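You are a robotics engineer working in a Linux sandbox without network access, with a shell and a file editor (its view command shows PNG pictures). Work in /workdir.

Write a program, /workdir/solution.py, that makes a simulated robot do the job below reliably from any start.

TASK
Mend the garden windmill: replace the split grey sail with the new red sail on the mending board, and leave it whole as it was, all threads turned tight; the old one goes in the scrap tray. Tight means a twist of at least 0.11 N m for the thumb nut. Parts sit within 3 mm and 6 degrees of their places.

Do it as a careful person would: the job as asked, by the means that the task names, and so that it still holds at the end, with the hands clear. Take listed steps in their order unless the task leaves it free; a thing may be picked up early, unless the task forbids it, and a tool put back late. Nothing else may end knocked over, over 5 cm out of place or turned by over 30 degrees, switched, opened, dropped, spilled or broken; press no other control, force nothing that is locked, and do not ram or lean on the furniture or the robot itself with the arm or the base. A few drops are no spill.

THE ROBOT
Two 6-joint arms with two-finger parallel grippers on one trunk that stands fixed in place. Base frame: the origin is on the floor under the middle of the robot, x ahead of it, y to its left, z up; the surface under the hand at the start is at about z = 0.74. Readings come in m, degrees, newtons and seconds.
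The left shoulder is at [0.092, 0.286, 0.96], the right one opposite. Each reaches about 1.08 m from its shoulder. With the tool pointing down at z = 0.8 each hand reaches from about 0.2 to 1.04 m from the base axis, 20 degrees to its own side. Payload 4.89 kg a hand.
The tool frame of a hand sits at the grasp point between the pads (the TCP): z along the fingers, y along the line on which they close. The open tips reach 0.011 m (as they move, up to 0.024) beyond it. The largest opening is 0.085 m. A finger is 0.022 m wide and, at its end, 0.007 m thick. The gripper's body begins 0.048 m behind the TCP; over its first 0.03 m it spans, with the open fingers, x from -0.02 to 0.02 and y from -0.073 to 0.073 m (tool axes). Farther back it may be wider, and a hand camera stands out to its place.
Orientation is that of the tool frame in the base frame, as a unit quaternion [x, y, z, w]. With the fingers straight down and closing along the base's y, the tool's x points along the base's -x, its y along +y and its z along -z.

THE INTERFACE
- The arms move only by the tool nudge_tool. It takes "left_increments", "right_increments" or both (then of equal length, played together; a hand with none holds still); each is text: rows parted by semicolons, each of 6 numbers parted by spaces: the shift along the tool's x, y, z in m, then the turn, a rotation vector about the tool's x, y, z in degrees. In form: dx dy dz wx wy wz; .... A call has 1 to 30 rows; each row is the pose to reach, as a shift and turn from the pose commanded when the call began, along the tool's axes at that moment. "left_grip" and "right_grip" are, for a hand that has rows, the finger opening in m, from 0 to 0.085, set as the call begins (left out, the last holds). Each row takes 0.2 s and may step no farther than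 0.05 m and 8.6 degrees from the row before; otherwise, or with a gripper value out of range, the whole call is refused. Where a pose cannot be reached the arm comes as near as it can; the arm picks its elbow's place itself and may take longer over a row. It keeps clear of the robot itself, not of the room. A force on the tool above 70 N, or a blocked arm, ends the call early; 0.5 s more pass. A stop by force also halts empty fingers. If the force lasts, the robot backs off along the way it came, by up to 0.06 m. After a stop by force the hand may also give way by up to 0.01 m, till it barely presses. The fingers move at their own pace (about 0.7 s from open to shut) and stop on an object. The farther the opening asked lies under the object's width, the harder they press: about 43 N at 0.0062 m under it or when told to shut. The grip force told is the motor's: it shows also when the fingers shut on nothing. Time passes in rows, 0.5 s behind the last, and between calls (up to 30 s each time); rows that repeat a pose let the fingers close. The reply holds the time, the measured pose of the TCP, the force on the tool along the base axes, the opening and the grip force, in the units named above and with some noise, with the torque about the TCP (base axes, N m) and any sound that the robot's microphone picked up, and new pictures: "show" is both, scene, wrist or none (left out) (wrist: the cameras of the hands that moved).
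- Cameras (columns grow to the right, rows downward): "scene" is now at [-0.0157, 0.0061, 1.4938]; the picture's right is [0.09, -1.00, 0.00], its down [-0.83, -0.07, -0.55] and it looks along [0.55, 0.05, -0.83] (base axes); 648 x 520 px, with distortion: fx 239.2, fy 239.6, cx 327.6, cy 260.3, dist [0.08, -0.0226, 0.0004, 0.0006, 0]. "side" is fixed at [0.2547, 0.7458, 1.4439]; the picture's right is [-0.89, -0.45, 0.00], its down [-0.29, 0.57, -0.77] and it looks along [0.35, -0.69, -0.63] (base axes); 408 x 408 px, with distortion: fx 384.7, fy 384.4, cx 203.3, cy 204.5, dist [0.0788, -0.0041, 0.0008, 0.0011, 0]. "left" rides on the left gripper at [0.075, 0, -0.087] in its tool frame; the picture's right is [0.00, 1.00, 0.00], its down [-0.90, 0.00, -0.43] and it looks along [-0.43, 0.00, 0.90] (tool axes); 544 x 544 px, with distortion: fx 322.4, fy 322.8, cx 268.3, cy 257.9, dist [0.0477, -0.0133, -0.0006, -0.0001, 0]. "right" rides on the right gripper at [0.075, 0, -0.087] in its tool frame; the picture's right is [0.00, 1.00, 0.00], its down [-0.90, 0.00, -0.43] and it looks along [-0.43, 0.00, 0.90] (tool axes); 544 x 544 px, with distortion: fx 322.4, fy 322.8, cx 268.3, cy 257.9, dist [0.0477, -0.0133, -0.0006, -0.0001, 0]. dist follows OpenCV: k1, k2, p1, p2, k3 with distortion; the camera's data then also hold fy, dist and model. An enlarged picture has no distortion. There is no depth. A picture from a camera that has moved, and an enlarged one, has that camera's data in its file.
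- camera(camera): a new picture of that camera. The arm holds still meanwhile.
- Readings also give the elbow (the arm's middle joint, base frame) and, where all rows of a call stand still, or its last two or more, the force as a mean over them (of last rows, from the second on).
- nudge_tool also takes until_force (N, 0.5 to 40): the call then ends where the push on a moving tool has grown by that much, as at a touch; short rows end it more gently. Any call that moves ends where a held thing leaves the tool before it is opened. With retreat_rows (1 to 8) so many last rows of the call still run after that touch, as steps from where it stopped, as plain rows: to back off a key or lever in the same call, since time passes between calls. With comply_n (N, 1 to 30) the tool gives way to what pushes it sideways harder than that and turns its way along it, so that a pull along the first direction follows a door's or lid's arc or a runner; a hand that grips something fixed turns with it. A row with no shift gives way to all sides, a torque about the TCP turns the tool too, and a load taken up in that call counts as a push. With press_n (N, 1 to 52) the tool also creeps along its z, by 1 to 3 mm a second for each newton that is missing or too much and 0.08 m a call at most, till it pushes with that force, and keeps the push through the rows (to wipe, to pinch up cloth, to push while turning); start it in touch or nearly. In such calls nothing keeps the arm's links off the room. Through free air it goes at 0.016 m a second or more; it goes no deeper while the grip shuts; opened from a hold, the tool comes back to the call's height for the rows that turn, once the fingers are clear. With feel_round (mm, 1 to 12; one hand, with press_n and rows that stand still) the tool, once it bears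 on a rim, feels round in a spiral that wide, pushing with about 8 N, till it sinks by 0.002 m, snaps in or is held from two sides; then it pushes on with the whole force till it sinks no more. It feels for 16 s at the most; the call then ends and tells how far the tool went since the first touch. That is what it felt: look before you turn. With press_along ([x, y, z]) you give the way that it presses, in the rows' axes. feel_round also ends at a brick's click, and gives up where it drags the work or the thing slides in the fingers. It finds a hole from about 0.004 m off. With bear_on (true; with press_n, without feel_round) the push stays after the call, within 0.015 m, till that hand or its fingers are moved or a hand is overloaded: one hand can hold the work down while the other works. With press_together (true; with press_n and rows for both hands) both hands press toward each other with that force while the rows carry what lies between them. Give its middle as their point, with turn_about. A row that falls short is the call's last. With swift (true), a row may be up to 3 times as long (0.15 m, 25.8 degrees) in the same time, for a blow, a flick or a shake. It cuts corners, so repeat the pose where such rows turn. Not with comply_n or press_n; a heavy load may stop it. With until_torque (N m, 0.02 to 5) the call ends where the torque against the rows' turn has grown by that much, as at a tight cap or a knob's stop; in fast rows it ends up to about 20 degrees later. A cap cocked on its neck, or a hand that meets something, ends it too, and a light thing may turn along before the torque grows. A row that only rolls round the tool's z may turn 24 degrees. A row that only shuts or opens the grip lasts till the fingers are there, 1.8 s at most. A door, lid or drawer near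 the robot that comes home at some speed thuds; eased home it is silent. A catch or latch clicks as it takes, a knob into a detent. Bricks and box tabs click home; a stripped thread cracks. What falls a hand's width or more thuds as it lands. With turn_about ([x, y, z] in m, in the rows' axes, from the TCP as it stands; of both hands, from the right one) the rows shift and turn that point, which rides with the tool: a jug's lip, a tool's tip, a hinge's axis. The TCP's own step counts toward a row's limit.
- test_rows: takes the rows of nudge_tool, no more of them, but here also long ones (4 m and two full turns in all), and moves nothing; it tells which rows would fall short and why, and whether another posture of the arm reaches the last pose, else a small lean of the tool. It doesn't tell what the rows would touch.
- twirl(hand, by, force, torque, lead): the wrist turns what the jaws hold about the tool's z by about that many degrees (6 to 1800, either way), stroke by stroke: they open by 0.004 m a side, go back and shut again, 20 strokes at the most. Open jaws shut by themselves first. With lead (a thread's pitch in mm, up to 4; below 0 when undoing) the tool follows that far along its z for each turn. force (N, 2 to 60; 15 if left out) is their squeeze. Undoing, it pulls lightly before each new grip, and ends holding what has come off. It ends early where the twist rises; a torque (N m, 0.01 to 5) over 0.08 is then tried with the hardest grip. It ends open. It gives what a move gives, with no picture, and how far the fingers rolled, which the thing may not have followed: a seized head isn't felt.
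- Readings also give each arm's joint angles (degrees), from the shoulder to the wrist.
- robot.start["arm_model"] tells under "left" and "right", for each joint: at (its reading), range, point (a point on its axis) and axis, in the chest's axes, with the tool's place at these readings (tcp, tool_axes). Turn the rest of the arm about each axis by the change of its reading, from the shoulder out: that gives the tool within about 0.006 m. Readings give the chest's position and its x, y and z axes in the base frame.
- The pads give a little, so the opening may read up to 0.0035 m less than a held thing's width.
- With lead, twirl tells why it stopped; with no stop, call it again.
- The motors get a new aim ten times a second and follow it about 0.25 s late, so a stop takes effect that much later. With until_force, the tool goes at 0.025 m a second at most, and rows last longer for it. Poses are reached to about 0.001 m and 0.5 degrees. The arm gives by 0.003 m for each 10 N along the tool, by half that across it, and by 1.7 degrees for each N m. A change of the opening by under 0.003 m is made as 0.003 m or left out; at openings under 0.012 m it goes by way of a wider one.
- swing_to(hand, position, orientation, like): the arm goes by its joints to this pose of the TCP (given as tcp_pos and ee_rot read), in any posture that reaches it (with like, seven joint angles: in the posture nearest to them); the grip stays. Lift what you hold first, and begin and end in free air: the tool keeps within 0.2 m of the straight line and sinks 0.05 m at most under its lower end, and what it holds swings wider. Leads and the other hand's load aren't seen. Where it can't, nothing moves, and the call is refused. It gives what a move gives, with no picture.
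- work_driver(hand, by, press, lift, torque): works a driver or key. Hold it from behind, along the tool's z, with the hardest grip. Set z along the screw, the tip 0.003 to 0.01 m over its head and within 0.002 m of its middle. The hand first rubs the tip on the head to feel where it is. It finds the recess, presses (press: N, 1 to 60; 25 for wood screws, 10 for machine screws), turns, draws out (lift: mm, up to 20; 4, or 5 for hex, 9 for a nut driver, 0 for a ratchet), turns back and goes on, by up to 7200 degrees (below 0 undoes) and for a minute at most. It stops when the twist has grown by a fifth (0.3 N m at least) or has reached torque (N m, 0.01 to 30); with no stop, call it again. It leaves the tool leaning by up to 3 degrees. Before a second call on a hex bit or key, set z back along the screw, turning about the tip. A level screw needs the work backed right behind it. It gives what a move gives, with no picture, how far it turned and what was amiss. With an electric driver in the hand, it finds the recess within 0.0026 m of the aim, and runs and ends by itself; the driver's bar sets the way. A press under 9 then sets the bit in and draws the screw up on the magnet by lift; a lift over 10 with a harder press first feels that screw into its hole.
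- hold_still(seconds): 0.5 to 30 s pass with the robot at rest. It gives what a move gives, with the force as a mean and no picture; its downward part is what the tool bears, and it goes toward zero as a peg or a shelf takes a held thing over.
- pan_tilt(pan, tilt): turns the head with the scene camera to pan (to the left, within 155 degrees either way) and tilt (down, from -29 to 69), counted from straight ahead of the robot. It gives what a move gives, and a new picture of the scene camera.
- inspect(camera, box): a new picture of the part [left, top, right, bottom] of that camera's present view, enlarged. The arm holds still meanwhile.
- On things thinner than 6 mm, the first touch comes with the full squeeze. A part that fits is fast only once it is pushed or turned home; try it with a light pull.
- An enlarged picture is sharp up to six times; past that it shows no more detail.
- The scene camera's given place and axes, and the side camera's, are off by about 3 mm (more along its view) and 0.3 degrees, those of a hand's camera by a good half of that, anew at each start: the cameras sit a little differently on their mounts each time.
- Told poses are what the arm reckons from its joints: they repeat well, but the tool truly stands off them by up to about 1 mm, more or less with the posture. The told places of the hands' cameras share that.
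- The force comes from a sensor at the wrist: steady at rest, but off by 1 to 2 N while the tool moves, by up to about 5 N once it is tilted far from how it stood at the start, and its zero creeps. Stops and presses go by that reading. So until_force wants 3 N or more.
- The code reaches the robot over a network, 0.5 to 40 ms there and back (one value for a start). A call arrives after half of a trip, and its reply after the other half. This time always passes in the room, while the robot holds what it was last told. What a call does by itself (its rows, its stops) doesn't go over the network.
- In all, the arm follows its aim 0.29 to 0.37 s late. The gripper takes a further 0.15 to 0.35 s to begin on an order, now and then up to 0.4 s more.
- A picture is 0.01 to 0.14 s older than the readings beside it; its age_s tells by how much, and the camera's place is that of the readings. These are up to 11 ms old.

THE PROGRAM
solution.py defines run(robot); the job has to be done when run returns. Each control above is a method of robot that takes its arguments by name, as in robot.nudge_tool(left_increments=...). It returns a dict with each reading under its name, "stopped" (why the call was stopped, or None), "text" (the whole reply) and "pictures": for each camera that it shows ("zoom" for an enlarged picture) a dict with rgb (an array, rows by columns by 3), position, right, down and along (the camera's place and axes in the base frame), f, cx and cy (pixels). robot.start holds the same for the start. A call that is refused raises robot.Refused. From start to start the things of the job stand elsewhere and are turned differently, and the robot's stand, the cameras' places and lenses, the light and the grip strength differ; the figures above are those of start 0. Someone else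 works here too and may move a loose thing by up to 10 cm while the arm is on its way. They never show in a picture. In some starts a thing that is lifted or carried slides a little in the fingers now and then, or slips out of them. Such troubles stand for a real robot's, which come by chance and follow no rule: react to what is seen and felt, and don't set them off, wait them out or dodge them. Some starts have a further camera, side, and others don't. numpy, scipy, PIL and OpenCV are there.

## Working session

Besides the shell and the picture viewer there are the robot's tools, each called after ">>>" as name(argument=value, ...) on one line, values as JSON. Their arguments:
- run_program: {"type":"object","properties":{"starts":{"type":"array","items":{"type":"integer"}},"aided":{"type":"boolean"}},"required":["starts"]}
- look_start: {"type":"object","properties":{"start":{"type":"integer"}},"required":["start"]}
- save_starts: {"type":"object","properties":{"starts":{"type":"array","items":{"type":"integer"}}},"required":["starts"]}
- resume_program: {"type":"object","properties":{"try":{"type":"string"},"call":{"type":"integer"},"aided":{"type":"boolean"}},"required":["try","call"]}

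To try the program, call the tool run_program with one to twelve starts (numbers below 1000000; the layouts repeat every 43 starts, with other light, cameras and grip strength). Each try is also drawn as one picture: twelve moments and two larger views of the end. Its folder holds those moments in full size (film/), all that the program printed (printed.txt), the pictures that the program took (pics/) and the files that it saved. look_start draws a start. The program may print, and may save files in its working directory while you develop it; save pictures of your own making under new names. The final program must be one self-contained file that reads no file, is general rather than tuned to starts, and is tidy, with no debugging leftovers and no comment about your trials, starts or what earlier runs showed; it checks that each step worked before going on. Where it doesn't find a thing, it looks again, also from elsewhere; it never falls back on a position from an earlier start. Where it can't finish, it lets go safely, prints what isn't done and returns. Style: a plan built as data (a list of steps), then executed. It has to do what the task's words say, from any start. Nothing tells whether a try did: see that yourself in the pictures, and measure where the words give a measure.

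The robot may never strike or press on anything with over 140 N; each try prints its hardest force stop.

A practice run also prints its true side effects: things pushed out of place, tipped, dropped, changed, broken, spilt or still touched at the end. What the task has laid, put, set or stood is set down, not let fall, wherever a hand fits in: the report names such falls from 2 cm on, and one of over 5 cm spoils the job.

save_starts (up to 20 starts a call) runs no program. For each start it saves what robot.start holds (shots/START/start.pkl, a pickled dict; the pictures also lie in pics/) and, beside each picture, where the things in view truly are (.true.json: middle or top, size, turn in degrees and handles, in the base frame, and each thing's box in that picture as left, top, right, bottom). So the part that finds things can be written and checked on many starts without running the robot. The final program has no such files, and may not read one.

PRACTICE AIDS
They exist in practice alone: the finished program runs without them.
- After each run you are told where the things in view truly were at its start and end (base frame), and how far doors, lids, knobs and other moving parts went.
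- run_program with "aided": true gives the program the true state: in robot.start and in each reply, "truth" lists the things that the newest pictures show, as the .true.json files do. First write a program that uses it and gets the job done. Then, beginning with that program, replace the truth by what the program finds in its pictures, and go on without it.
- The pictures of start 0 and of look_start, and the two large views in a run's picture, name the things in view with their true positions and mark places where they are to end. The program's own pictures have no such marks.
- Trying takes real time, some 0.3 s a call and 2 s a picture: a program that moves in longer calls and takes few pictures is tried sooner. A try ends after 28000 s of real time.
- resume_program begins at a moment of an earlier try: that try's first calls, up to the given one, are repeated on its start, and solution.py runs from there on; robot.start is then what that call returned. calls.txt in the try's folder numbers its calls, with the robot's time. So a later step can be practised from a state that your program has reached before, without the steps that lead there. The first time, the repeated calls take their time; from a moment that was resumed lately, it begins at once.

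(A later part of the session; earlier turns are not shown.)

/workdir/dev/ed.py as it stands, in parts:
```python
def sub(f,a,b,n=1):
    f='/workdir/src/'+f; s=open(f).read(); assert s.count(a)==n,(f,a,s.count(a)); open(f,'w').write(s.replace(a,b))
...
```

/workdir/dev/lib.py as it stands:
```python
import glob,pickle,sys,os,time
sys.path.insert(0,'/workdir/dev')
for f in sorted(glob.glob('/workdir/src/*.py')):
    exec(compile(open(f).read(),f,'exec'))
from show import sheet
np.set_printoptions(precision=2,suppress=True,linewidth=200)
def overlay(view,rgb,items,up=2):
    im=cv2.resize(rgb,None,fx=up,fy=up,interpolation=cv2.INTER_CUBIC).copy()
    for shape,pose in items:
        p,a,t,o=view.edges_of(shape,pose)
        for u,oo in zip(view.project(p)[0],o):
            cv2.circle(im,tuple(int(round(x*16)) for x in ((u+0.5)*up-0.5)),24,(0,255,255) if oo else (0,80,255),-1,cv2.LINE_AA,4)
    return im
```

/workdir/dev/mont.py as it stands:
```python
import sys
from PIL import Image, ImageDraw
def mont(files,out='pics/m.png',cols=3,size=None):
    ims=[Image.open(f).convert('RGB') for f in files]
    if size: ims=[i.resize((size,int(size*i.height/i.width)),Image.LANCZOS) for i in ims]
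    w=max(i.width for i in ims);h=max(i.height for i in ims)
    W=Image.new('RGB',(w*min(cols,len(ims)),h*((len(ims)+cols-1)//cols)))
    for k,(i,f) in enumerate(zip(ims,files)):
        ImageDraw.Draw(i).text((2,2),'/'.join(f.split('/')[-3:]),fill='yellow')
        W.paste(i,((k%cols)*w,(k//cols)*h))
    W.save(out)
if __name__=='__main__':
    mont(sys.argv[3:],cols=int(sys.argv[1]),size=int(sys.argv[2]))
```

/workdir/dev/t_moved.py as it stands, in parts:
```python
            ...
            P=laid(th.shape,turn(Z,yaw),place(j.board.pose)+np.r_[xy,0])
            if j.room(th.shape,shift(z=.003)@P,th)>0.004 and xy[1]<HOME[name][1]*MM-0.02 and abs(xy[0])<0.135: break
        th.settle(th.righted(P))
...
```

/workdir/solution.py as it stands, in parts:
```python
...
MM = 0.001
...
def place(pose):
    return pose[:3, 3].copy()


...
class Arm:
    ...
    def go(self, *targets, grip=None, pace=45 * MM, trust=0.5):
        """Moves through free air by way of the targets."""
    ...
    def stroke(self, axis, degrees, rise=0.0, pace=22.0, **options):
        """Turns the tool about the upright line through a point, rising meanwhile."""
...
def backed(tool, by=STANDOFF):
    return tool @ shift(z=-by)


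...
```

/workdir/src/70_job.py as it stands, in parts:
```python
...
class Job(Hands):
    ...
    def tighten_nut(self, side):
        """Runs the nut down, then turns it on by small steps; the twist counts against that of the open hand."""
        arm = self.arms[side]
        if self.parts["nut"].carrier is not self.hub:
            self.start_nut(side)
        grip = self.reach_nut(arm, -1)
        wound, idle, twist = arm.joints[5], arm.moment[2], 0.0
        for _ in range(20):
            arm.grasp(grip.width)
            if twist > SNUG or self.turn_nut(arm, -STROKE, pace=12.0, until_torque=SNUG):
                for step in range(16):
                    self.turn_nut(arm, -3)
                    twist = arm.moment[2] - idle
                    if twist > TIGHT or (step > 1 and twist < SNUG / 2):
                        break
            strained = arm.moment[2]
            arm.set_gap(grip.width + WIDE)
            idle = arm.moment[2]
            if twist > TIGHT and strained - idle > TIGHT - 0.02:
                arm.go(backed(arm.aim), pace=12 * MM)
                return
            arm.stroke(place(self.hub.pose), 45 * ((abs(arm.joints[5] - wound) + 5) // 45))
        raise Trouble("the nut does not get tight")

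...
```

```bash
cd /workdir && sed -i 's/shift(z=.003)@P,th)>0.004/shift(z=.005)@P,th)>0.004/' dev/t_moved.py; export OMP_NUM_THREADS=1; (timeout 500 python3 dev/t_moved.py src_v026b 1 20 > /tmp/mv_old.txt 2>&1 &  timeout 500 python3 dev/t_moved.py src 1 20 > /tmp/mv_new.txt 2>&1; wait); grep -c FAIL /tmp/mv_old.txt /tmp/mv_new.txt; wc -l /tmp/mv_*.txt; grep -E "PUSH|DRAG|down|FAIL|Error" /tmp/mv_new.txt | cut -c1-260;  diff <(sed 's/([0-9]*s)//' /tmp/mv_old.txt) <(sed 's/([0-9]*s)//' /tmp/mv_new.txt) | cut -c1-260
```

```text
/tmp/mv_old.txt:0
/tmp/mv_new.txt:0
  60 /tmp/mv_new.txt
  60 /tmp/mv_old.txt
 120 total
nut 20 [91 88] PUSH l lean 55 by [ 35. -20.  0.]; l tip [0. 0. 4.] w30+12 lean 0 (12s)
nut 5 [110  84] l tip [-1. -0. 8.] w30+12 lean 15; down [0. 0. 0.] lean 15; l tip [0. 0. 4.] w30+12 lean 0 (7s)
nut 4 [84 73] PUSH l lean 55 by [40. 0. 0.]; l tip [0. 0. 4.] w30+12 lean 0 (12s)
bead 29 [-92  93] PUSH l lean 55 by [-20. 35.  0.]; l tip [-0. 0. 3.] w22+12 lean 0 (14s)
bead 2 [-91  88] PUSH l lean 55 by [-20. 35.  0.]; l tip [-0. 0. 3.] w22+12 lean 0 (13s)
nut 4 [52 78] DRAG l lean 35 by [ 0. 40. 0.]; l tip [-0. 0. 14.] w30+12 lean 0 (11s)
bead 26 [-103   84] PUSH l lean 35 by [-20. 35.  0.]; l tip [-0. 0. 3.] w22+12 lean 0 (13s)
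nut 10 [82 70] PUSH l lean 55 by [40. 0. 0.]; l tip [0. 0. 4.] w30+12 lean 0 (11s)
nut 28 [85 81] PUSH l lean 55 by [40. 0. 0.]; l tip [0. 0. 4.] w30+12 lean 0 (11s)
bead 7 [-89  84] PUSH r lean 35 by [20. 35. 0.]; l tip [0. 0. 6.] w22+12 lean 15 (16s)
nut 27 [ 59 101] l tip [1. 0. 8.] w30+12 lean 15; down [-90.  0.  0.] lean 15; l tip [ 0. -0. 4.] w30+12 lean 0 (6s)
nut 6 [97 79] PUSH l lean 55 by [ -0. -40.  0.]; l tip [-0. 1. 8.] w30+12 lean 15; down [0. 0. 0.] lean 15; l tip [0. 0. 4.] w30+12 lean 0 (16s)
bead 33 [-102   84] PUSH l lean 35 by [-20. -35.  0.]; l tip [-0. -0. 3.] w22+12 lean 0 (13s)
bead 30 [-57 100] DRAG l lean 35 by [-20. 35.  0.]; l tip [0. 0. 3.] w22+12 lean 0 (15s)
nut 41 [ 43 130] l tip [-0. 1. 8.] w30+12 lean 15; down [-90.  0.  0.] lean 15; l tip [ 0. -0. 4.] w30+12 lean 0 (8s)
nut 3 [99 91] PUSH l lean 35 by [ 20. -35.  0.]; l tip [0. 0. 8.] w30+12 lean 0 (11s)
nut 23 [107  80] PUSH l lean 35 by [ 20. -35.  0.]; l tip [0. 0. 4.] w30+12 lean 0 (12s)
bead 29 [-72  94] PUSH l lean 55 by [-20. 35.  0.]; l tip [-0. 0. 3.] w22+12 lean 0 (14s)
44c44
< bead 30 [-57 100] PUSH l lean 55 by [20. 35. 0.]; l tip [ 0. -0. 6.] w22+12 lean 15 
---
> bead 30 [-57 100] DRAG l lean 35 by [-20. 35.  0.]; l tip [0. 0. 3.] w22+12 lean 0 
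```

```bash
cd /workdir && python3 - <<'E'
exec(open('dev/ed.py').read())
sub('70_job.py','''                arm.go(backed(arm.aim), pace=12 * MM)
                return
            arm.stroke(place(self.hub.pose), 45''','''                arm.go(backed(arm.aim), pace=12 * MM)
                print("The thumb nut is turned tight with %.2f N m." % (strained - idle))
                return
            arm.stroke(place(self.hub.pose), 45''')
E
python3 build.py && diff solution_v026.py solution.py; awk 'length>120' solution.py | wc -l; python3 dev/names.py 2>&1 | tail -5; cp solution.py solution_v029.py
```

```text
707,708c707,709
<                 roomy = joints[0] < 54 and 14 < joints[2] < 155 and 20 < joints[4] < 145
<                 return joints if inside and roomy else None
---
>                 roomy = joints[0] < 54 and joints[1] > -60 and 14 < joints[2] < 155 and 20 < joints[4] < 145
>                 floor = TABLE + 0.1 + 0.4 * max(0.0, 0.25 - pivots[4, 0])  # the wrist clears table and trunk
>                 return joints if inside and roomy and pivots[4, 2] > floor else None
1681a1683
>                 print("The thumb nut is turned tight with %.2f N m." % (strained - idle))
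1740c1742
< TRIES = 5
---
> TRIES = 6
0
unused ['run']
unused methods set()
unknown self. set()
long [] lines 1765
```

>>> run_program(starts=[300,305,308,314,319,323,327,331,338,340,342,345])

```text
start 300: the program ran to its end; ended at 643 s after 304 calls; force stops 0; side effects: none; picture: runs/029_start300/film.png
truly, at the start (base frame, m): windmill hub middle [0.61, -0.03, 0.8], turned -45.0 degrees; white sail middle [0.66, -0.081, 0.81], turned -45.0 degrees; red sail middle [0.66, 0.02, 0.81], turned 45.0 degrees; white sail middle [0.56, 0.02, 0.81], turned 135.0 degrees; red sail middle [0.476, -0.259, 0.761], turned 124.0 degrees; yellow face disc middle [0.61, -0.03, 0.831], turned -90.0 degrees; green spacer bead middle [0.61, -0.03, 0.844], turned -90.0 degrees; thumb nut middle [0.61, -0.03, 0.86], turned -90.0 degrees; split grey sail middle [0.56, -0.081, 0.81], turned -135.0 degrees; scrap tray inside top [0.7, -0.275, 0.756], turned -90.0 degrees; windmill stake middle [0.61, 0.115, 0.806], turned -90.0 degrees; scrap tray middle [0.7, -0.275, 0.766], turned -90.0 degrees; mending board middle [0.62, -0.03, 0.758], turned -90.0 degrees; purple t-shirt middle [0.565, -0.576, 0.766], its own corners (two of the hem, then the upper outer ends) [[0.477, -0.529, 0.742], [0.593, -0.647, 0.742], [0.612, -0.625, 0.756], [0.543, -0.502, 0.741]], the middle of its top edge [0.672, -0.641, 0.748], 20% lying open
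truly, at the end (base frame, m): windmill hub middle [0.611, -0.028, 0.8], turned -45.0 degrees; white sail middle [0.661, -0.078, 0.81], turned -45.0 degrees; red sail middle [0.662, 0.022, 0.81], turned 45.0 degrees; white sail middle [0.561, 0.023, 0.81], turned 135.0 degrees; red sail middle [0.56, -0.078, 0.81], turned -135.0 degrees; yellow face disc middle [0.611, -0.028, 0.831], turned -136.0 degrees; green spacer bead middle [0.611, -0.028, 0.844], turned -137.0 degrees; thumb nut middle [0.61, -0.028, 0.86], turned -173.0 degrees; split grey sail middle [0.705, -0.277, 0.766], turned -94.0 degrees; scrap tray inside top [0.7, -0.275, 0.756], turned -90.0 degrees; purple t-shirt middle [0.565, -0.576, 0.766], its own corners (two of the hem, then the upper outer ends) [[0.477, -0.529, 0.742], [0.593, -0.647, 0.742], [0.612, -0.625, 0.756], [0.543, -0.502, 0.741]], the middle of its top edge [0.672, -0.641, 0.748], 20% lying open; scrap tray middle [0.7, -0.275, 0.766], turned -90.0 degrees
The thumb nut is turned tight with 0.17 N m.
The windmill is mended.

start 305: the program ran to its end; ended at 595 s after 291 calls; force stops 0; side effects: none; picture: runs/029_start305/film.png
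truly, at the start (base frame, m): windmill hub middle [0.56, 0.17, 0.8], turned -45.0 degrees; white sail middle [0.61, 0.119, 0.81], turned -45.0 degrees; red sail middle [0.61, 0.22, 0.81], turned 45.0 degrees; white sail middle [0.51, 0.22, 0.81], turned 135.0 degrees; red sail middle [0.438, -0.117, 0.76], turned 124.0 degrees; yellow face disc middle [0.56, 0.17, 0.831], turned -90.0 degrees; green spacer bead middle [0.56, 0.17, 0.844], turned -90.0 degrees; thumb nut middle [0.56, 0.17, 0.86], turned -90.0 degrees; split grey sail middle [0.51, 0.119, 0.81], turned -135.0 degrees; scrap tray inside top [0.625, 0.01, 0.756], turned 102.0 degrees; windmill stake middle [0.56, 0.315, 0.806], turned -90.0 degrees; scrap tray middle [0.625, 0.01, 0.766], turned 102.0 degrees; mending board middle [0.57, 0.17, 0.758], turned -90.0 degrees; windmill leaflet middle [0.909, 0.248, 0.873], turned -103.0 degrees
truly, at the end (base frame, m): windmill hub middle [0.559, 0.171, 0.8], turned -48.0 degrees; white sail middle [0.607, 0.117, 0.811], turned -48.0 degrees; red sail middle [0.612, 0.218, 0.81], turned 42.0 degrees; white sail middle [0.512, 0.224, 0.81], turned 132.0 degrees; red sail middle [0.506, 0.123, 0.81], turned -138.0 degrees; yellow face disc middle [0.56, 0.17, 0.831], turned -142.0 degrees; green spacer bead middle [0.559, 0.17, 0.844], turned -133.0 degrees; thumb nut middle [0.559, 0.17, 0.86], turned -133.0 degrees; split grey sail middle [0.607, 0.007, 0.765], turned -78.0 degrees; scrap tray inside top [0.625, 0.01, 0.756], turned 102.0 degrees; purple t-shirt middle [0.515, -0.376, 0.766], its own corners (two of the hem, then the upper outer ends) [[0.427, -0.329, 0.742], [0.543, -0.447, 0.742], [0.562, -0.425, 0.756], [0.493, -0.302, 0.741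]], the middle of its top edge [0.622, -0.441, 0.748], 20% lying open; yellow duster middle [0.503, -0.665, 0.757], its own corners [[0.52, -0.667, 0.741], [0.481, -0.768, 0.747], [0.524, -0.717, 0.782], [0.543, -0.559, 0.741]], 29% lying open; windmill stake middle [0.56, 0.315, 0.806], turned -90.0 degrees
The thumb nut is turned tight with 0.20 N m.
The windmill is mended.

start 308: the program ran to its end; ended at 641 s after 305 calls; force stops 0; side effects: none; picture: runs/029_start308/film.png
truly, at the start (base frame, m): windmill hub middle [0.56, -0.03, 0.8], turned -45.0 degrees; white sail middle [0.61, -0.081, 0.81], turned -45.0 degrees; red sail middle [0.61, 0.02, 0.81], turned 45.0 degrees; white sail middle [0.51, 0.02, 0.81], turned 135.0 degrees; red sail middle [0.425, -0.303, 0.761], turned 129.0 degrees; yellow face disc middle [0.56, -0.03, 0.831], turned -90.0 degrees; green spacer bead middle [0.56, -0.03, 0.844], turned -90.0 degrees; thumb nut middle [0.56, -0.03, 0.86], turned -90.0 degrees; split grey sail middle [0.51, -0.081, 0.81], turned -135.0 degrees; scrap tray inside top [0.641, -0.195, 0.756], turned -69.0 degrees; windmill stake middle [0.56, 0.115, 0.806], turned -90.0 degrees; mending board middle [0.57, -0.03, 0.758], turned -90.0 degrees; windmill leaflet middle [0.87, 0.04, 0.873], turned -83.0 degrees; scrap tray middle [0.641, -0.195, 0.766], turned -69.0 degrees; purple t-shirt middle [0.515, -0.576, 0.766], its own corners (two of the hem, then the upper outer ends) [[0.427, -0.529, 0.742], [0.543, -0.647, 0.742], [0.562, -0.625, 0.756], [0.493, -0.502, 0.741]], the middle of its top edge [0.622, -0.641, 0.748], 20% lying open; folded purple t-shirt middle [0.811, -0.583, 0.771], turned -89.0 degrees
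truly, at the end (base frame, m): windmill hub middle [0.562, -0.029, 0.8], turned -45.0 degrees; white sail middle [0.612, -0.079, 0.81], turned -45.0 degrees; red sail middle [0.612, 0.021, 0.81], turned 45.0 degrees; white sail middle [0.511, 0.021, 0.81], turned 135.0 degrees; red sail middle [0.511, -0.079, 0.81], turned -135.0 degrees; yellow face disc middle [0.561, -0.029, 0.831], turned -136.0 degrees; green spacer bead middle [0.561, -0.029, 0.844], turned -141.0 degrees; thumb nut middle [0.561, -0.029, 0.86], turned 142.0 degrees; split grey sail middle [0.624, -0.202, 0.765], turned -69.0 degrees; scrap tray inside top [0.641, -0.195, 0.756], turned -69.0 degrees; purple t-shirt middle [0.515, -0.576, 0.766], its own corners (two of the hem, then the upper outer ends) [[0.427, -0.529, 0.742], [0.543, -0.647, 0.742], [0.562, -0.625, 0.756], [0.493, -0.502, 0.741]], the middle of its top edge [0.622, -0.641, 0.748], 20% lying open
The thumb nut is turned tight with 0.18 N m.
The windmill is mended.

start 314: the program ran to its end; ended at 690 s after 324 calls; force stops 0; side effects: none; picture: runs/029_start314/film.png
truly, at the start (base frame, m): windmill hub middle [0.61, 0.02, 0.8], turned -45.0 degrees; white sail middle [0.66, -0.031, 0.81], turned -45.0 degrees; red sail middle [0.66, 0.07, 0.81], turned 45.0 degrees; white sail middle [0.56, 0.07, 0.81], turned 135.0 degrees; red sail middle [0.525, -0.32, 0.763], turned -110.0 degrees; yellow face disc middle [0.61, 0.02, 0.831], turned -90.0 degrees; green spacer bead middle [0.61, 0.02, 0.844], turned -90.0 degrees; thumb nut middle [0.61, 0.02, 0.86], turned -90.0 degrees; split grey sail middle [0.56, -0.031, 0.81], turned -135.0 degrees; scrap tray inside top [0.7, -0.225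, 0.756], turned -90.0 degrees; windmill stake middle [0.61, 0.165, 0.806], turned -90.0 degrees; mending board middle [0.62, 0.02, 0.758], turned -90.0 degrees; windmill leaflet middle [0.941, 0.119, 0.873], turned -83.0 degrees; scrap tray middle [0.7, -0.225, 0.766], turned -90.0 degrees; purple t-shirt middle [0.565, -0.526, 0.766], its own corners (two of the hem, then the upper outer ends) [[0.477, -0.479, 0.742], [0.593, -0.597, 0.742], [0.612, -0.575, 0.756], [0.543, -0.452, 0.741]], the middle of its top edge [0.672, -0.591, 0.748], 20% lying open
truly, at the end (base frame, m): windmill hub middle [0.61, 0.023, 0.8], turned -44.0 degrees; white sail middle [0.661, -0.027, 0.811], turned -44.0 degrees; red sail middle [0.659, 0.074, 0.81], turned 46.0 degrees; white sail middle [0.559, 0.072, 0.81], turned 136.0 degrees; red sail middle [0.56, -0.028, 0.81], turned -134.0 degrees; yellow face disc middle [0.61, 0.023, 0.831], turned -133.0 degrees; green spacer bead middle [0.61, 0.023, 0.844], turned -118.0 degrees; thumb nut middle [0.61, 0.022, 0.86], turned -81.0 degrees; split grey sail middle [0.701, -0.226, 0.765], turned -90.0 degrees; scrap tray inside top [0.7, -0.225, 0.756], turned -90.0 degrees; purple t-shirt middle [0.565, -0.526, 0.766], its own corners (two of the hem, then the upper outer ends) [[0.477, -0.479, 0.742], [0.593, -0.597, 0.742], [0.612, -0.575, 0.756], [0.543, -0.452, 0.741]], the middle of its top edge [0.672, -0.591, 0.748], 20% lying open
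The thumb nut is turned tight with 0.18 N m.
The windmill is mended.

start 319: the program ran to its end; ended at 573 s after 276 calls; force stops 0; side effects: none; picture: runs/029_start319/film.png
truly, at the start (base frame, m): windmill hub middle [0.56, 0.07, 0.8], turned -45.0 degrees; white sail middle [0.61, 0.019, 0.81], turned -45.0 degrees; red sail middle [0.61, 0.12, 0.81], turned 45.0 degrees; white sail middle [0.51, 0.12, 0.81], turned 135.0 degrees; red sail middle [0.469, -0.226, 0.762], turned -162.0 degrees; yellow face disc middle [0.56, 0.07, 0.831], turned -90.0 degrees; green spacer bead middle [0.56, 0.07, 0.844], turned -90.0 degrees; thumb nut middle [0.56, 0.07, 0.86], turned -90.0 degrees; split grey sail middle [0.51, 0.019, 0.81], turned -135.0 degrees; scrap tray inside top [0.615, -0.087, 0.756], turned 94.0 degrees; scrap tray middle [0.615, -0.087, 0.766], turned 94.0 degrees; windmill stake middle [0.56, 0.215, 0.806], turned -90.0 degrees; mending board middle [0.57, 0.07, 0.758], turned -90.0 degrees; windmill leaflet middle [0.856, 0.049, 0.873], turned -88.0 degrees; purple t-shirt middle [0.515, -0.476, 0.766], its own corners (two of the hem, then the upper outer ends) [[0.427, -0.429, 0.742], [0.543, -0.547, 0.742], [0.562, -0.525, 0.756], [0.493, -0.402, 0.741]], the middle of its top edge [0.622, -0.541, 0.748], 20% lying open; folded purple t-shirt middle [0.811, -0.483, 0.771], turned -89.0 degrees
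truly, at the end (base frame, m): windmill hub middle [0.56, 0.069, 0.8], turned -45.0 degrees; white sail middle [0.61, 0.019, 0.81], turned -45.0 degrees; red sail middle [0.61, 0.12, 0.811], turned 45.0 degrees; white sail middle [0.51, 0.12, 0.811], turned 135.0 degrees; red sail middle [0.509, 0.019, 0.81], turned -135.0 degrees; yellow face disc middle [0.56, 0.069, 0.831], turned -136.0 degrees; green spacer bead middle [0.56, 0.069, 0.844], turned -125.0 degrees; thumb nut middle [0.56, 0.069, 0.86], turned -172.0 degrees; split grey sail middle [0.595, -0.09, 0.765], turned -86.0 degrees; scrap tray inside top [0.615, -0.087, 0.756], turned 94.0 degrees; purple t-shirt middle [0.515, -0.476, 0.766], its own corners (two of the hem, then the upper outer ends) [[0.427, -0.429, 0.742], [0.543, -0.547, 0.742], [0.562, -0.525, 0.756], [0.493, -0.402, 0.741]], the middle of its top edge [0.622, -0.541, 0.748], 20% lying open; yellow duster middle [0.503, -0.765, 0.757], its own corners [[0.52, -0.767, 0.741], [0.481, -0.868, 0.747], [0.524, -0.817, 0.782], [0.543, -0.659, 0.741]], 29% lying open
The thumb nut is turned tight with 0.16 N m.
The windmill is mended.

start 323: the program ran to its end; ended at 573 s after 286 calls; force stops 0; side effects: none; picture: runs/029_start323/film.png
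truly, at the start (base frame, m): windmill hub middle [0.61, -0.03, 0.8], turned -45.0 degrees; white sail middle [0.66, -0.081, 0.81], turned -45.0 degrees; red sail middle [0.66, 0.02, 0.81], turned 45.0 degrees; white sail middle [0.56, 0.02, 0.81], turned 135.0 degrees; red sail middle [0.506, -0.355, 0.757], turned -33.0 degrees; yellow face disc middle [0.61, -0.03, 0.831], turned -90.0 degrees; green spacer bead middle [0.61, -0.03, 0.844], turned -90.0 degrees; thumb nut middle [0.61, -0.03, 0.86], turned -90.0 degrees; split grey sail middle [0.56, -0.081, 0.81], turned -135.0 degrees; scrap tray inside top [0.651, -0.172, 0.756], turned -2.0 degrees; windmill stake middle [0.61, 0.115, 0.806], turned -90.0 degrees; scrap tray middle [0.651, -0.172, 0.766], turned -2.0 degrees; mending board middle [0.62, -0.03, 0.758], turned -90.0 degrees; purple t-shirt middle [0.565, -0.576, 0.766], its own corners (two of the hem, then the upper outer ends) [[0.477, -0.529, 0.742], [0.593, -0.647, 0.742], [0.612, -0.625, 0.756], [0.543, -0.502, 0.741]], the middle of its top edge [0.672, -0.641, 0.748], 20% lying open; windmill leaflet middle [0.977, 0.059, 0.873], turned -82.0 degrees; folded purple t-shirt middle [0.861, -0.583, 0.771], turned -89.0 degrees
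truly, at the end (base frame, m): windmill hub middle [0.612, -0.03, 0.8], turned -44.0 degrees; white sail middle [0.663, -0.079, 0.81], turned -44.0 degrees; red sail middle [0.662, 0.021, 0.81], turned 46.0 degrees; white sail middle [0.561, 0.02, 0.81], turned 136.0 degrees; red sail middle [0.562, -0.081, 0.81], turned -134.0 degrees; yellow face disc middle [0.611, -0.03, 0.831], turned -136.0 degrees; green spacer bead middle [0.611, -0.03, 0.844], turned -131.0 degrees; thumb nut middle [0.611, -0.03, 0.86], turned 143.0 degrees; split grey sail middle [0.651, -0.177, 0.766], turned 173.0 degrees; scrap tray inside top [0.651, -0.172, 0.756], turned -2.0 degrees; purple t-shirt middle [0.565, -0.576, 0.766], its own corners (two of the hem, then the upper outer ends) [[0.477, -0.529, 0.742], [0.593, -0.647, 0.742], [0.612, -0.625, 0.756], [0.543, -0.502, 0.741]], the middle of its top edge [0.672, -0.641, 0.748], 20% lying open
The thumb nut is turned tight with 0.17 N m.
The windmill is mended.

start 327: the program ran to its end; ended at 598 s after 294 calls; force stops 0; side effects: none; picture: runs/029_start327/film.png
truly, at the start (base frame, m): windmill hub middle [0.56, 0.07, 0.8], turned -45.0 degrees; white sail middle [0.61, 0.019, 0.81], turned -45.0 degrees; red sail middle [0.61, 0.12, 0.81], turned 45.0 degrees; white sail middle [0.51, 0.12, 0.81], turned 135.0 degrees; red sail middle [0.487, -0.187, 0.767], turned 58.0 degrees; yellow face disc middle [0.56, 0.07, 0.831], turned -90.0 degrees; green spacer bead middle [0.56, 0.07, 0.844], turned -90.0 degrees; thumb nut middle [0.56, 0.07, 0.86], turned -90.0 degrees; split grey sail middle [0.51, 0.019, 0.81], turned -135.0 degrees; scrap tray inside top [0.65, -0.175, 0.756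], turned -90.0 degrees; scrap tray middle [0.65, -0.175, 0.766], turned -90.0 degrees; windmill stake middle [0.56, 0.215, 0.806], turned -90.0 degrees; folded purple t-shirt middle [0.811, -0.483, 0.771], turned -89.0 degrees; folded purple t-shirt middle [0.809, -0.491, 0.75], turned -91.0 degrees; purple t-shirt middle [0.515, -0.476, 0.766], its own corners (two of the hem, then the upper outer ends) [[0.427, -0.429, 0.742], [0.543, -0.547, 0.742], [0.562, -0.525, 0.756], [0.493, -0.402, 0.741]], the middle of its top edge [0.622, -0.541, 0.748], 20% lying open; windmill leaflet middle [0.857, 0.078, 0.873], turned -92.0 degrees
truly, at the end (base frame, m): windmill hub middle [0.56, 0.07, 0.8], turned -42.0 degrees; white sail middle [0.614, 0.022, 0.811], turned -42.0 degrees; red sail middle [0.608, 0.123, 0.81], turned 48.0 degrees; white sail middle [0.507, 0.117, 0.81], turned 138.0 degrees; red sail middle [0.513, 0.016, 0.81], turned -132.0 degrees; yellow face disc middle [0.56, 0.069, 0.831], turned -121.0 degrees; green spacer bead middle [0.561, 0.069, 0.844], turned -133.0 degrees; thumb nut middle [0.56, 0.069, 0.86], turned -171.0 degrees; split grey sail middle [0.65, -0.176, 0.765], turned -90.0 degrees; scrap tray inside top [0.65, -0.175, 0.756], turned -90.0 degrees; purple t-shirt middle [0.515, -0.476, 0.766], its own corners (two of the hem, then the upper outer ends) [[0.427, -0.429, 0.742], [0.543, -0.547, 0.742], [0.562, -0.525, 0.756], [0.493, -0.402, 0.741]], the middle of its top edge [0.622, -0.541, 0.748], 20% lying open; yellow duster middle [0.503, -0.765, 0.757], its own corners [[0.52, -0.767, 0.741], [0.481, -0.868, 0.747], [0.524, -0.817, 0.782], [0.543, -0.659, 0.741]], 29% lying open
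The thumb nut is turned tight with 0.19 N m.
The windmill is mended.

start 331: the program ran to its end; ended at 579 s after 282 calls; force stops 0; side effects: none; picture: runs/029_start331/film.png
truly, at the start (base frame, m): windmill hub middle [0.71, 0.02, 0.8], turned -45.0 degrees; white sail middle [0.76, -0.031, 0.81], turned -45.0 degrees; red sail middle [0.76, 0.07, 0.81], turned 45.0 degrees; white sail middle [0.66, 0.07, 0.81], turned 135.0 degrees; red sail middle [0.595, -0.289, 0.759], turned -63.0 degrees; yellow face disc middle [0.71, 0.02, 0.831], turned -90.0 degrees; green spacer bead middle [0.71, 0.02, 0.844], turned -90.0 degrees; thumb nut middle [0.71, 0.02, 0.86], turned -90.0 degrees; split grey sail middle [0.66, -0.031, 0.81], turned -135.0 degrees; scrap tray inside top [0.774, -0.165, 0.756], turned 67.0 degrees; windmill stake middle [0.71, 0.165, 0.806], turned -90.0 degrees; scrap tray middle [0.774, -0.165, 0.766], turned 67.0 degrees; mending board middle [0.72, 0.02, 0.758], turned -90.0 degrees
truly, at the end (base frame, m): windmill hub middle [0.711, 0.019, 0.8], turned -46.0 degrees; white sail middle [0.761, -0.032, 0.81], turned -46.0 degrees; red sail middle [0.763, 0.068, 0.81], turned 44.0 degrees; white sail middle [0.662, 0.071, 0.811], turned 134.0 degrees; red sail middle [0.66, -0.03, 0.81], turned -136.0 degrees; yellow face disc middle [0.711, 0.019, 0.831], turned -137.0 degrees; green spacer bead middle [0.71, 0.019, 0.844], turned -132.0 degrees; thumb nut middle [0.711, 0.019, 0.86], turned -174.0 degrees; split grey sail middle [0.774, -0.168, 0.765], turned -113.0 degrees; scrap tray inside top [0.774, -0.165, 0.756], turned 67.0 degrees; purple t-shirt middle [0.665, -0.526, 0.766], its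 own corners (two of the hem, then the upper outer ends) [[0.577, -0.479, 0.742], [0.693, -0.597, 0.742], [0.712, -0.575, 0.756], [0.643, -0.452, 0.741]], the middle of its top edge [0.772, -0.591, 0.748], 20% lying open
The thumb nut is turned tight with 0.18 N m.
The windmill is mended.

start 338: the program ran to its end; ended at 620 s after 292 calls; force stops 0; side effects: none; picture: runs/029_start338/film.png
truly, at the start (base frame, m): windmill hub middle [0.71, 0.07, 0.8], turned -45.0 degrees; white sail middle [0.76, 0.019, 0.81], turned -45.0 degrees; red sail middle [0.76, 0.12, 0.81], turned 45.0 degrees; white sail middle [0.66, 0.12, 0.81], turned 135.0 degrees; red sail middle [0.561, -0.13, 0.763], turned 107.0 degrees; yellow face disc middle [0.71, 0.07, 0.831], turned -90.0 degrees; green spacer bead middle [0.71, 0.07, 0.844], turned -90.0 degrees; thumb nut middle [0.71, 0.07, 0.86], turned -90.0 degrees; split grey sail middle [0.66, 0.019, 0.81], turned -135.0 degrees; scrap tray inside top [0.786, -0.066, 0.756], turned -163.0 degrees; windmill stake middle [0.71, 0.215, 0.806], turned -90.0 degrees; scrap tray middle [0.786, -0.066, 0.766], turned -163.0 degrees; mending board middle [0.72, 0.07, 0.758], turned -90.0 degrees; purple t-shirt middle [0.665, -0.476, 0.766], its own corners (two of the hem, then the upper outer ends) [[0.577, -0.429, 0.742], [0.693, -0.547, 0.742], [0.712, -0.525, 0.756], [0.643, -0.402, 0.741]], the middle of its top edge [0.772, -0.541, 0.748], 20% lying open
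truly, at the end (base frame, m): windmill hub middle [0.711, 0.07, 0.8], turned -45.0 degrees; white sail middle [0.761, 0.019, 0.811], turned -45.0 degrees; red sail middle [0.762, 0.12, 0.81], turned 45.0 degrees; white sail middle [0.661, 0.121, 0.81], turned 135.0 degrees; red sail middle [0.66, 0.02, 0.81], turned -135.0 degrees; yellow face disc middle [0.711, 0.07, 0.831], turned -129.0 degrees; green spacer bead middle [0.711, 0.07, 0.844], turned -127.0 degrees; thumb nut middle [0.711, 0.07, 0.86], turned -173.0 degrees; split grey sail middle [0.786, -0.066, 0.765], turned 17.0 degrees; scrap tray inside top [0.786, -0.066, 0.756], turned -163.0 degrees; purple t-shirt middle [0.665, -0.476, 0.766], its own corners (two of the hem, then the upper outer ends) [[0.577, -0.429, 0.742], [0.693, -0.547, 0.742], [0.712, -0.525, 0.756], [0.643, -0.402, 0.741]], the middle of its top edge [0.772, -0.541, 0.748], 20% lying open
The thumb nut is turned tight with 0.17 N m.
The windmill is mended.

start 340: the program ran to its end; ended at 606 s after 288 calls; force stops 0; side effects: none; picture: runs/029_start340/film.png
truly, at the start (base frame, m): windmill hub middle [0.61, 0.02, 0.8], turned -45.0 degrees; white sail middle [0.66, -0.03, 0.81], turned -45.0 degrees; red sail middle [0.66, 0.07, 0.81], turned 45.0 degrees; white sail middle [0.56, 0.07, 0.81], turned 135.0 degrees; red sail middle [0.489, -0.1, 0.765], turned -163.0 degrees; yellow face disc middle [0.61, 0.02, 0.831], turned -90.0 degrees; green spacer bead middle [0.61, 0.02, 0.844], turned -90.0 degrees; thumb nut middle [0.61, 0.02, 0.86], turned -90.0 degrees; split grey sail middle [0.56, -0.03, 0.81], turned -135.0 degrees; scrap tray inside top [0.7, -0.225, 0.756], turned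 -90.0 degrees; windmill stake middle [0.61, 0.165, 0.806], turned -90.0 degrees; mending board middle [0.62, 0.02, 0.758], turned -90.0 degrees; scrap tray middle [0.7, -0.225, 0.766], turned -90.0 degrees; windmill leaflet middle [0.933, 0.058, 0.873], turned -100.0 degrees
truly, at the end (base frame, m): windmill hub middle [0.611, 0.023, 0.8], turned -45.0 degrees; white sail middle [0.661, -0.027, 0.811], turned -45.0 degrees; red sail middle [0.661, 0.074, 0.81], turned 45.0 degrees; white sail middle [0.56, 0.074, 0.81], turned 135.0 degrees; red sail middle [0.561, -0.028, 0.81], turned -135.0 degrees; yellow face disc middle [0.611, 0.024, 0.831], turned -135.0 degrees; green spacer bead middle [0.611, 0.024, 0.844], turned -121.0 degrees; thumb nut middle [0.611, 0.023, 0.86], turned 140.0 degrees; split grey sail middle [0.702, -0.225, 0.765], turned -90.0 degrees; scrap tray inside top [0.7, -0.225, 0.756], turned -90.0 degrees; purple t-shirt middle [0.565, -0.526, 0.766], its own corners (two of the hem, then the upper outer ends) [[0.477, -0.479, 0.742], [0.593, -0.597, 0.742], [0.612, -0.575, 0.756], [0.543, -0.452, 0.741]], the middle of its top edge [0.672, -0.59, 0.748], 20% lying open
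The thumb nut is turned tight with 0.19 N m.
The windmill is mended.

start 342: the program ran to its end; ended at 639 s after 302 calls; force stops 0; side effects: none; picture: runs/029_start342/film.png
truly, at the start (base frame, m): windmill hub middle [0.56, 0.12, 0.8], turned -45.0 degrees; white sail middle [0.61, 0.069, 0.81], turned -45.0 degrees; red sail middle [0.61, 0.17, 0.81], turned 45.0 degrees; white sail middle [0.51, 0.17, 0.81], turned 135.0 degrees; red sail middle [0.487, -0.152, 0.762], turned -30.0 degrees; yellow face disc middle [0.56, 0.12, 0.831], turned -90.0 degrees; green spacer bead middle [0.56, 0.12, 0.844], turned -90.0 degrees; thumb nut middle [0.56, 0.12, 0.86], turned -90.0 degrees; split grey sail middle [0.51, 0.069, 0.81], turned -135.0 degrees; scrap tray inside top [0.65, -0.125, 0.756], turned -90.0 degrees; scrap tray middle [0.65, -0.125, 0.766], turned -90.0 degrees; windmill stake middle [0.56, 0.265, 0.806], turned -90.0 degrees; mending board middle [0.57, 0.12, 0.758], turned -90.0 degrees; windmill leaflet middle [0.883, 0.165, 0.873], turned -92.0 degrees; purple t-shirt middle [0.515, -0.426, 0.766], its own corners (two of the hem, then the upper outer ends) [[0.427, -0.379, 0.742], [0.543, -0.497, 0.742], [0.562, -0.475, 0.756], [0.493, -0.352, 0.741]], the middle of its top edge [0.622, -0.491, 0.748], 20% lying open
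truly, at the end (base frame, m): windmill hub middle [0.561, 0.119, 0.8], turned -46.0 degrees; white sail middle [0.611, 0.068, 0.81], turned -46.0 degrees; red sail middle [0.612, 0.169, 0.81], turned 44.0 degrees; white sail middle [0.511, 0.17, 0.811], turned 134.0 degrees; red sail middle [0.51, 0.069, 0.81], turned -136.0 degrees; yellow face disc middle [0.561, 0.119, 0.831], turned -137.0 degrees; green spacer bead middle [0.561, 0.119, 0.844], turned -136.0 degrees; thumb nut middle [0.561, 0.119, 0.86], turned -173.0 degrees; split grey sail middle [0.654, -0.125, 0.766], turned -95.0 degrees; scrap tray inside top [0.65, -0.125, 0.756], turned -90.0 degrees; purple t-shirt middle [0.515, -0.426, 0.766], its own corners (two of the hem, then the upper outer ends) [[0.427, -0.379, 0.742], [0.543, -0.497, 0.742], [0.562, -0.475, 0.756], [0.493, -0.352, 0.741]], the middle of its top edge [0.622, -0.491, 0.748], 20% lying open; yellow duster middle [0.503, -0.715, 0.757], its own corners [[0.52, -0.717, 0.741], [0.481, -0.818, 0.747], [0.524, -0.767, 0.782], [0.543, -0.609, 0.741]], 29% lying open; windmill stake middle [0.561, 0.264, 0.806], turned -90.0 degrees
put the yellow disc back: the yellow disc is no longer where it was
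The thumb nut is turned tight with 0.17 N m.
The windmill is mended.

start 345: the program ran to its end; ended at 612 s after 291 calls; force stops 0; side effects: none; picture: runs/029_start345/film.png
truly, at the start (base frame, m): windmill hub middle [0.66, 0.02, 0.8], turned -45.0 degrees; white sail middle [0.71, -0.031, 0.81], turned -45.0 degrees; red sail middle [0.71, 0.07, 0.81], turned 45.0 degrees; white sail middle [0.61, 0.07, 0.81], turned 135.0 degrees; red sail middle [0.537, -0.253, 0.772], turned 56.0 degrees; yellow face disc middle [0.66, 0.02, 0.831], turned -90.0 degrees; green spacer bead middle [0.66, 0.02, 0.844], turned -90.0 degrees; thumb nut middle [0.66, 0.02, 0.86], turned -90.0 degrees; split grey sail middle [0.61, -0.031, 0.81], turned -135.0 degrees; scrap tray inside top [0.683, -0.165, 0.756], turned 93.0 degrees; windmill stake middle [0.66, 0.165, 0.806], turned -90.0 degrees; scrap tray middle [0.683, -0.165, 0.766], turned 93.0 degrees; purple t-shirt middle [0.615, -0.526, 0.766], its own corners (two of the hem, then the upper outer ends) [[0.527, -0.479, 0.742], [0.643, -0.597, 0.742], [0.662, -0.575, 0.756], [0.593, -0.452, 0.741]], the middle of its top edge [0.722, -0.591, 0.748], 20% lying open; mending board middle [0.67, 0.02, 0.758], turned -90.0 degrees
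truly, at the end (base frame, m): windmill hub middle [0.66, 0.024, 0.8], turned -45.0 degrees; white sail middle [0.711, -0.027, 0.811], turned -45.0 degrees; red sail middle [0.71, 0.075, 0.81], turned 45.0 degrees; white sail middle [0.609, 0.073, 0.81], turned 135.0 degrees; red sail middle [0.61, -0.027, 0.81], turned -135.0 degrees; yellow face disc middle [0.661, 0.024, 0.831], turned -124.0 degrees; green spacer bead middle [0.661, 0.024, 0.844], turned -120.0 degrees; thumb nut middle [0.66, 0.023, 0.86], turned -175.0 degrees; split grey sail middle [0.683, -0.165, 0.765], turned -86.0 degrees; scrap tray inside top [0.683, -0.165, 0.756], turned 93.0 degrees; purple t-shirt middle [0.615, -0.526, 0.766], its own corners (two of the hem, then the upper outer ends) [[0.527, -0.479, 0.742], [0.643, -0.597, 0.742], [0.662, -0.575, 0.756], [0.593, -0.452, 0.741]], the middle of its top edge [0.722, -0.591, 0.748], 20% lying open
The thumb nut is turned tight with 0.19 N m.
The windmill is mended.
```

```bash
cd /workdir && sed -n 60,100p src/25_parts.py; ls -d runs/*/log.txt | tr '\n' ' '; for r in $(ls -d runs/02[2345]*/log.txt | head -4); do echo $r; grep -E "^STEP|SET windmill" $r | cut -c1-150 | head -48; break; done
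```

```text
    blade = [(x, side * y, z) for x, y in ((52.7, 16), (94.5, 24.9), (110.5, 0))
             for side in (1, -1) for z in (-2.5, 2.5)]
    return Shape([Solid(box((-7, 58.7), (-9, 9), (0, 12)), tint, 1),
                  Solid(np.unique(carry(BLADE_PITCH, blade), axis=0), tint, 0.9),
                  Solid(box((-7, 7), (-9, 9), (-18, 0)), "wood", 1)])


def sail_seat(quarter, droop=0.0):
    """A sail's pose in the hub; once let go, it droops over the hub's edge."""
    return turn(Z, 90 * quarter) @ shift(19 * MM) @ about(13 * MM * X, turn(Y, droop))


def both_ways(*halves):
    return [(-half, half) for half in halves]


# The hub's frame lies on the stud in the hub's top face, with x along the split sail.
STUD_TOP, THREAD_PITCH, SAIL_DROOP = 48 * MM, 1.25 * MM, 2.5
HUB = Shape([Solid(box(*both_ways(32, 32), (-24, 0)), "wood", 1), Solid(polygon(4, 0, 47) + polygon(3, 48), "steel")],
            [(rectangle(7.4, 9.4, 0) + 19 * X, Z, "wood")])
DISC = ring_shape([Solid(polygon(27, 0, 12), "yellow")], 12, 4.5)
BEAD = ring_shape([Solid(polygon(10.95, 0, 14), "green")], 14, 4.6)
NUT = ring_shape([Solid(polygon(15.95, 4.3, 17.2, sides=8), "black"),
                  Solid(polygon(10.9, 0, 4.3), "black")], 17.2, 4.24)
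RED_SAIL, WHITE_SAIL, GREY_SAIL = sail_shape("red"), sail_shape("pale"), sail_shape("grey")
TRAY = Shape([Solid(box(*both_ways(84, 59), (0, 4)))]
             + [Solid(box((81 * side, 84 * side), (-59, 59), (0, 27.5))) for side in (1, -1)]
             + [Solid(box((-84, 84), (56 * side, 59 * side), (0, 27.5))) for side in (1, -1)],
             [(rectangle(84, 59, 27.5), Z, "steel"), (rectangle(80.5, 55.5, 4.5), Z, "steel")], spacing=4)

# The board's frame lies in its top face under the hub, with y along the stake.
HUB_HEIGHT = 60 * MM
STAKE = Shape([Solid(box((-20, 20), (-30, 320), (0, 18)), "wood", 1)], spacing=5)
BOARD = Shape([Solid(box((-150, 170), (-340, 340), (-12, 0))),             # the board
               Solid(box((-900, 900), (-900, 900), (-50, -12))),           # the table
               Solid(box((-110, -70), (-235, -165), (0, 24))),             # the holder for a spare sail
               Solid(box((-32, 32), (-42, 30), (0, 36))),                  # the chocks at the stake's head
               Solid(box((-32, 32), (220, 250), (0, 20)))], spacing=12)    # and at its foot
SURROUNDINGS = Shape([Solid([(x, y, z) for x, z in ((175, 0), (240, 265), (500, 265), (500, 0)) for y in (-300, 400)])]
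                     + [Solid(box((-200, 500), (410 * side, 900 * side), (0, 80))) for side in (1, -1)], spacing=40)

runs/011_start0/log.txt runs/012_start0/log.txt runs/013_start0/log.txt runs/014_start0/log.txt runs/015_start0/log.txt runs/016_start1/log.txt runs/016_start13/log.txt runs/016_start16/log.txt runs/016_start23/log.txt runs/016_start39/log.txt runs/016_start4/log.txt runs/017_start47/log.txt runs/017_start49/log.txt runs/017_start50/log.txt runs/017_start64/log.txt runs/017_start69/log.txt runs/017_start76/log.txt runs/017_start79/log.txt runs/017_start80/log.txt runs/017_start81/log.txt runs/017_start84/log.txt runs/018_start103/log.txt runs/018_start104/log.txt runs/018_start106/log.txt runs/018_start110/log.txt runs/018_start113/log.txt runs/018_start126/log.txt runs/018_start128/log.txt runs/018_start50/log.txt runs/018_start84/log.txt runs/018_start91/log.txt runs/018_start96/log.txt runs/018_start98/log.txt runs/020_start128/log.txt runs/021_start100/log.txt runs/021_start101/log.txt runs/021_start105/log.txt runs/021_start84/log.txt runs/021_start88/log.txt runs/021_start89/log.txt runs/021_start92/log.txt runs/021_start94/log.txt runs/021_start95/log.txt runs/021_start97/log.txt runs/022_start100/log.txt runs/022_start103/log.txt runs/022_start105/log.txt runs/022_start88/log.txt runs/022_start89/log.txt runs/022_start91/log.txt runs/022_start92/log.txt runs/022_start95/log.txt runs/022_start96/log.txt runs/022_start98/log.txt runs/023_start92/log.txt runs/023_start95/log.txt runs/024_start105/log.txt runs/024_start88/log.txt runs/024_start89/log.txt runs/024_start91/log.txt runs/024_start96/log.txt runs/024_start98/log.txt runs/025_start91/log.txt runs/022_start100/log.txt
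STEP find the windmill call 0 clock 0.0 real 0
    SET windmill <- find_windmill [599.35  23.05 812.06] [-135.2    0.     0. ] err [-10.65   3.05  12.06] d [599.35  23.05 824.06] 
STEP calibrate the left camera call 3 clock 5.5 real 18
    SET windmill <- calibrate [609.67  19.86 799.52] [-134.9    0.     0. ] err [-0.33 -0.14 -0.48] d [ 10.32  -3.19 -12.55] 
STEP calibrate the right camera call 9 clock 25.9 real 35
STEP undo the thumb nut call 17 clock 44.2 real 56
    SET windmill <- recheck [609.57  19.72 799.52] [-135.    0.    0.] err [-0.43 -0.28 -0.48] d [-0.1  -0.14  0.  ] 
STEP set the thumb nut aside call 68 clock 158.3 real 223
STEP set the green bead aside call 76 clock 169.5 real 247
    SET windmill <- recheck [609.98  19.6  799.52] [-134.5    0.     0. ] err [-0.02 -0.4  -0.48] d [ 0.41 -0.12 -0.  ] 
STEP set the green bead aside call 93 clock 195.5 real 278
STEP set the green bead aside call 118 clock 244.8 real 348
STEP set the green bead aside call 143 clock 296.7 real 429
STEP set the green bead aside call 168 clock 347.1 real 500
```

```bash
cd /workdir && python3 dev/mont.py 3 480 runs/029_start345/pics/004_zoom.png runs/029_start345/pics/007_zoom.png runs/029_start345/pics/009_zoom.png $(ls runs/029_start345/pics/*_zoom.png | tail -8 | head -3)
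```

```text
(no output)
```

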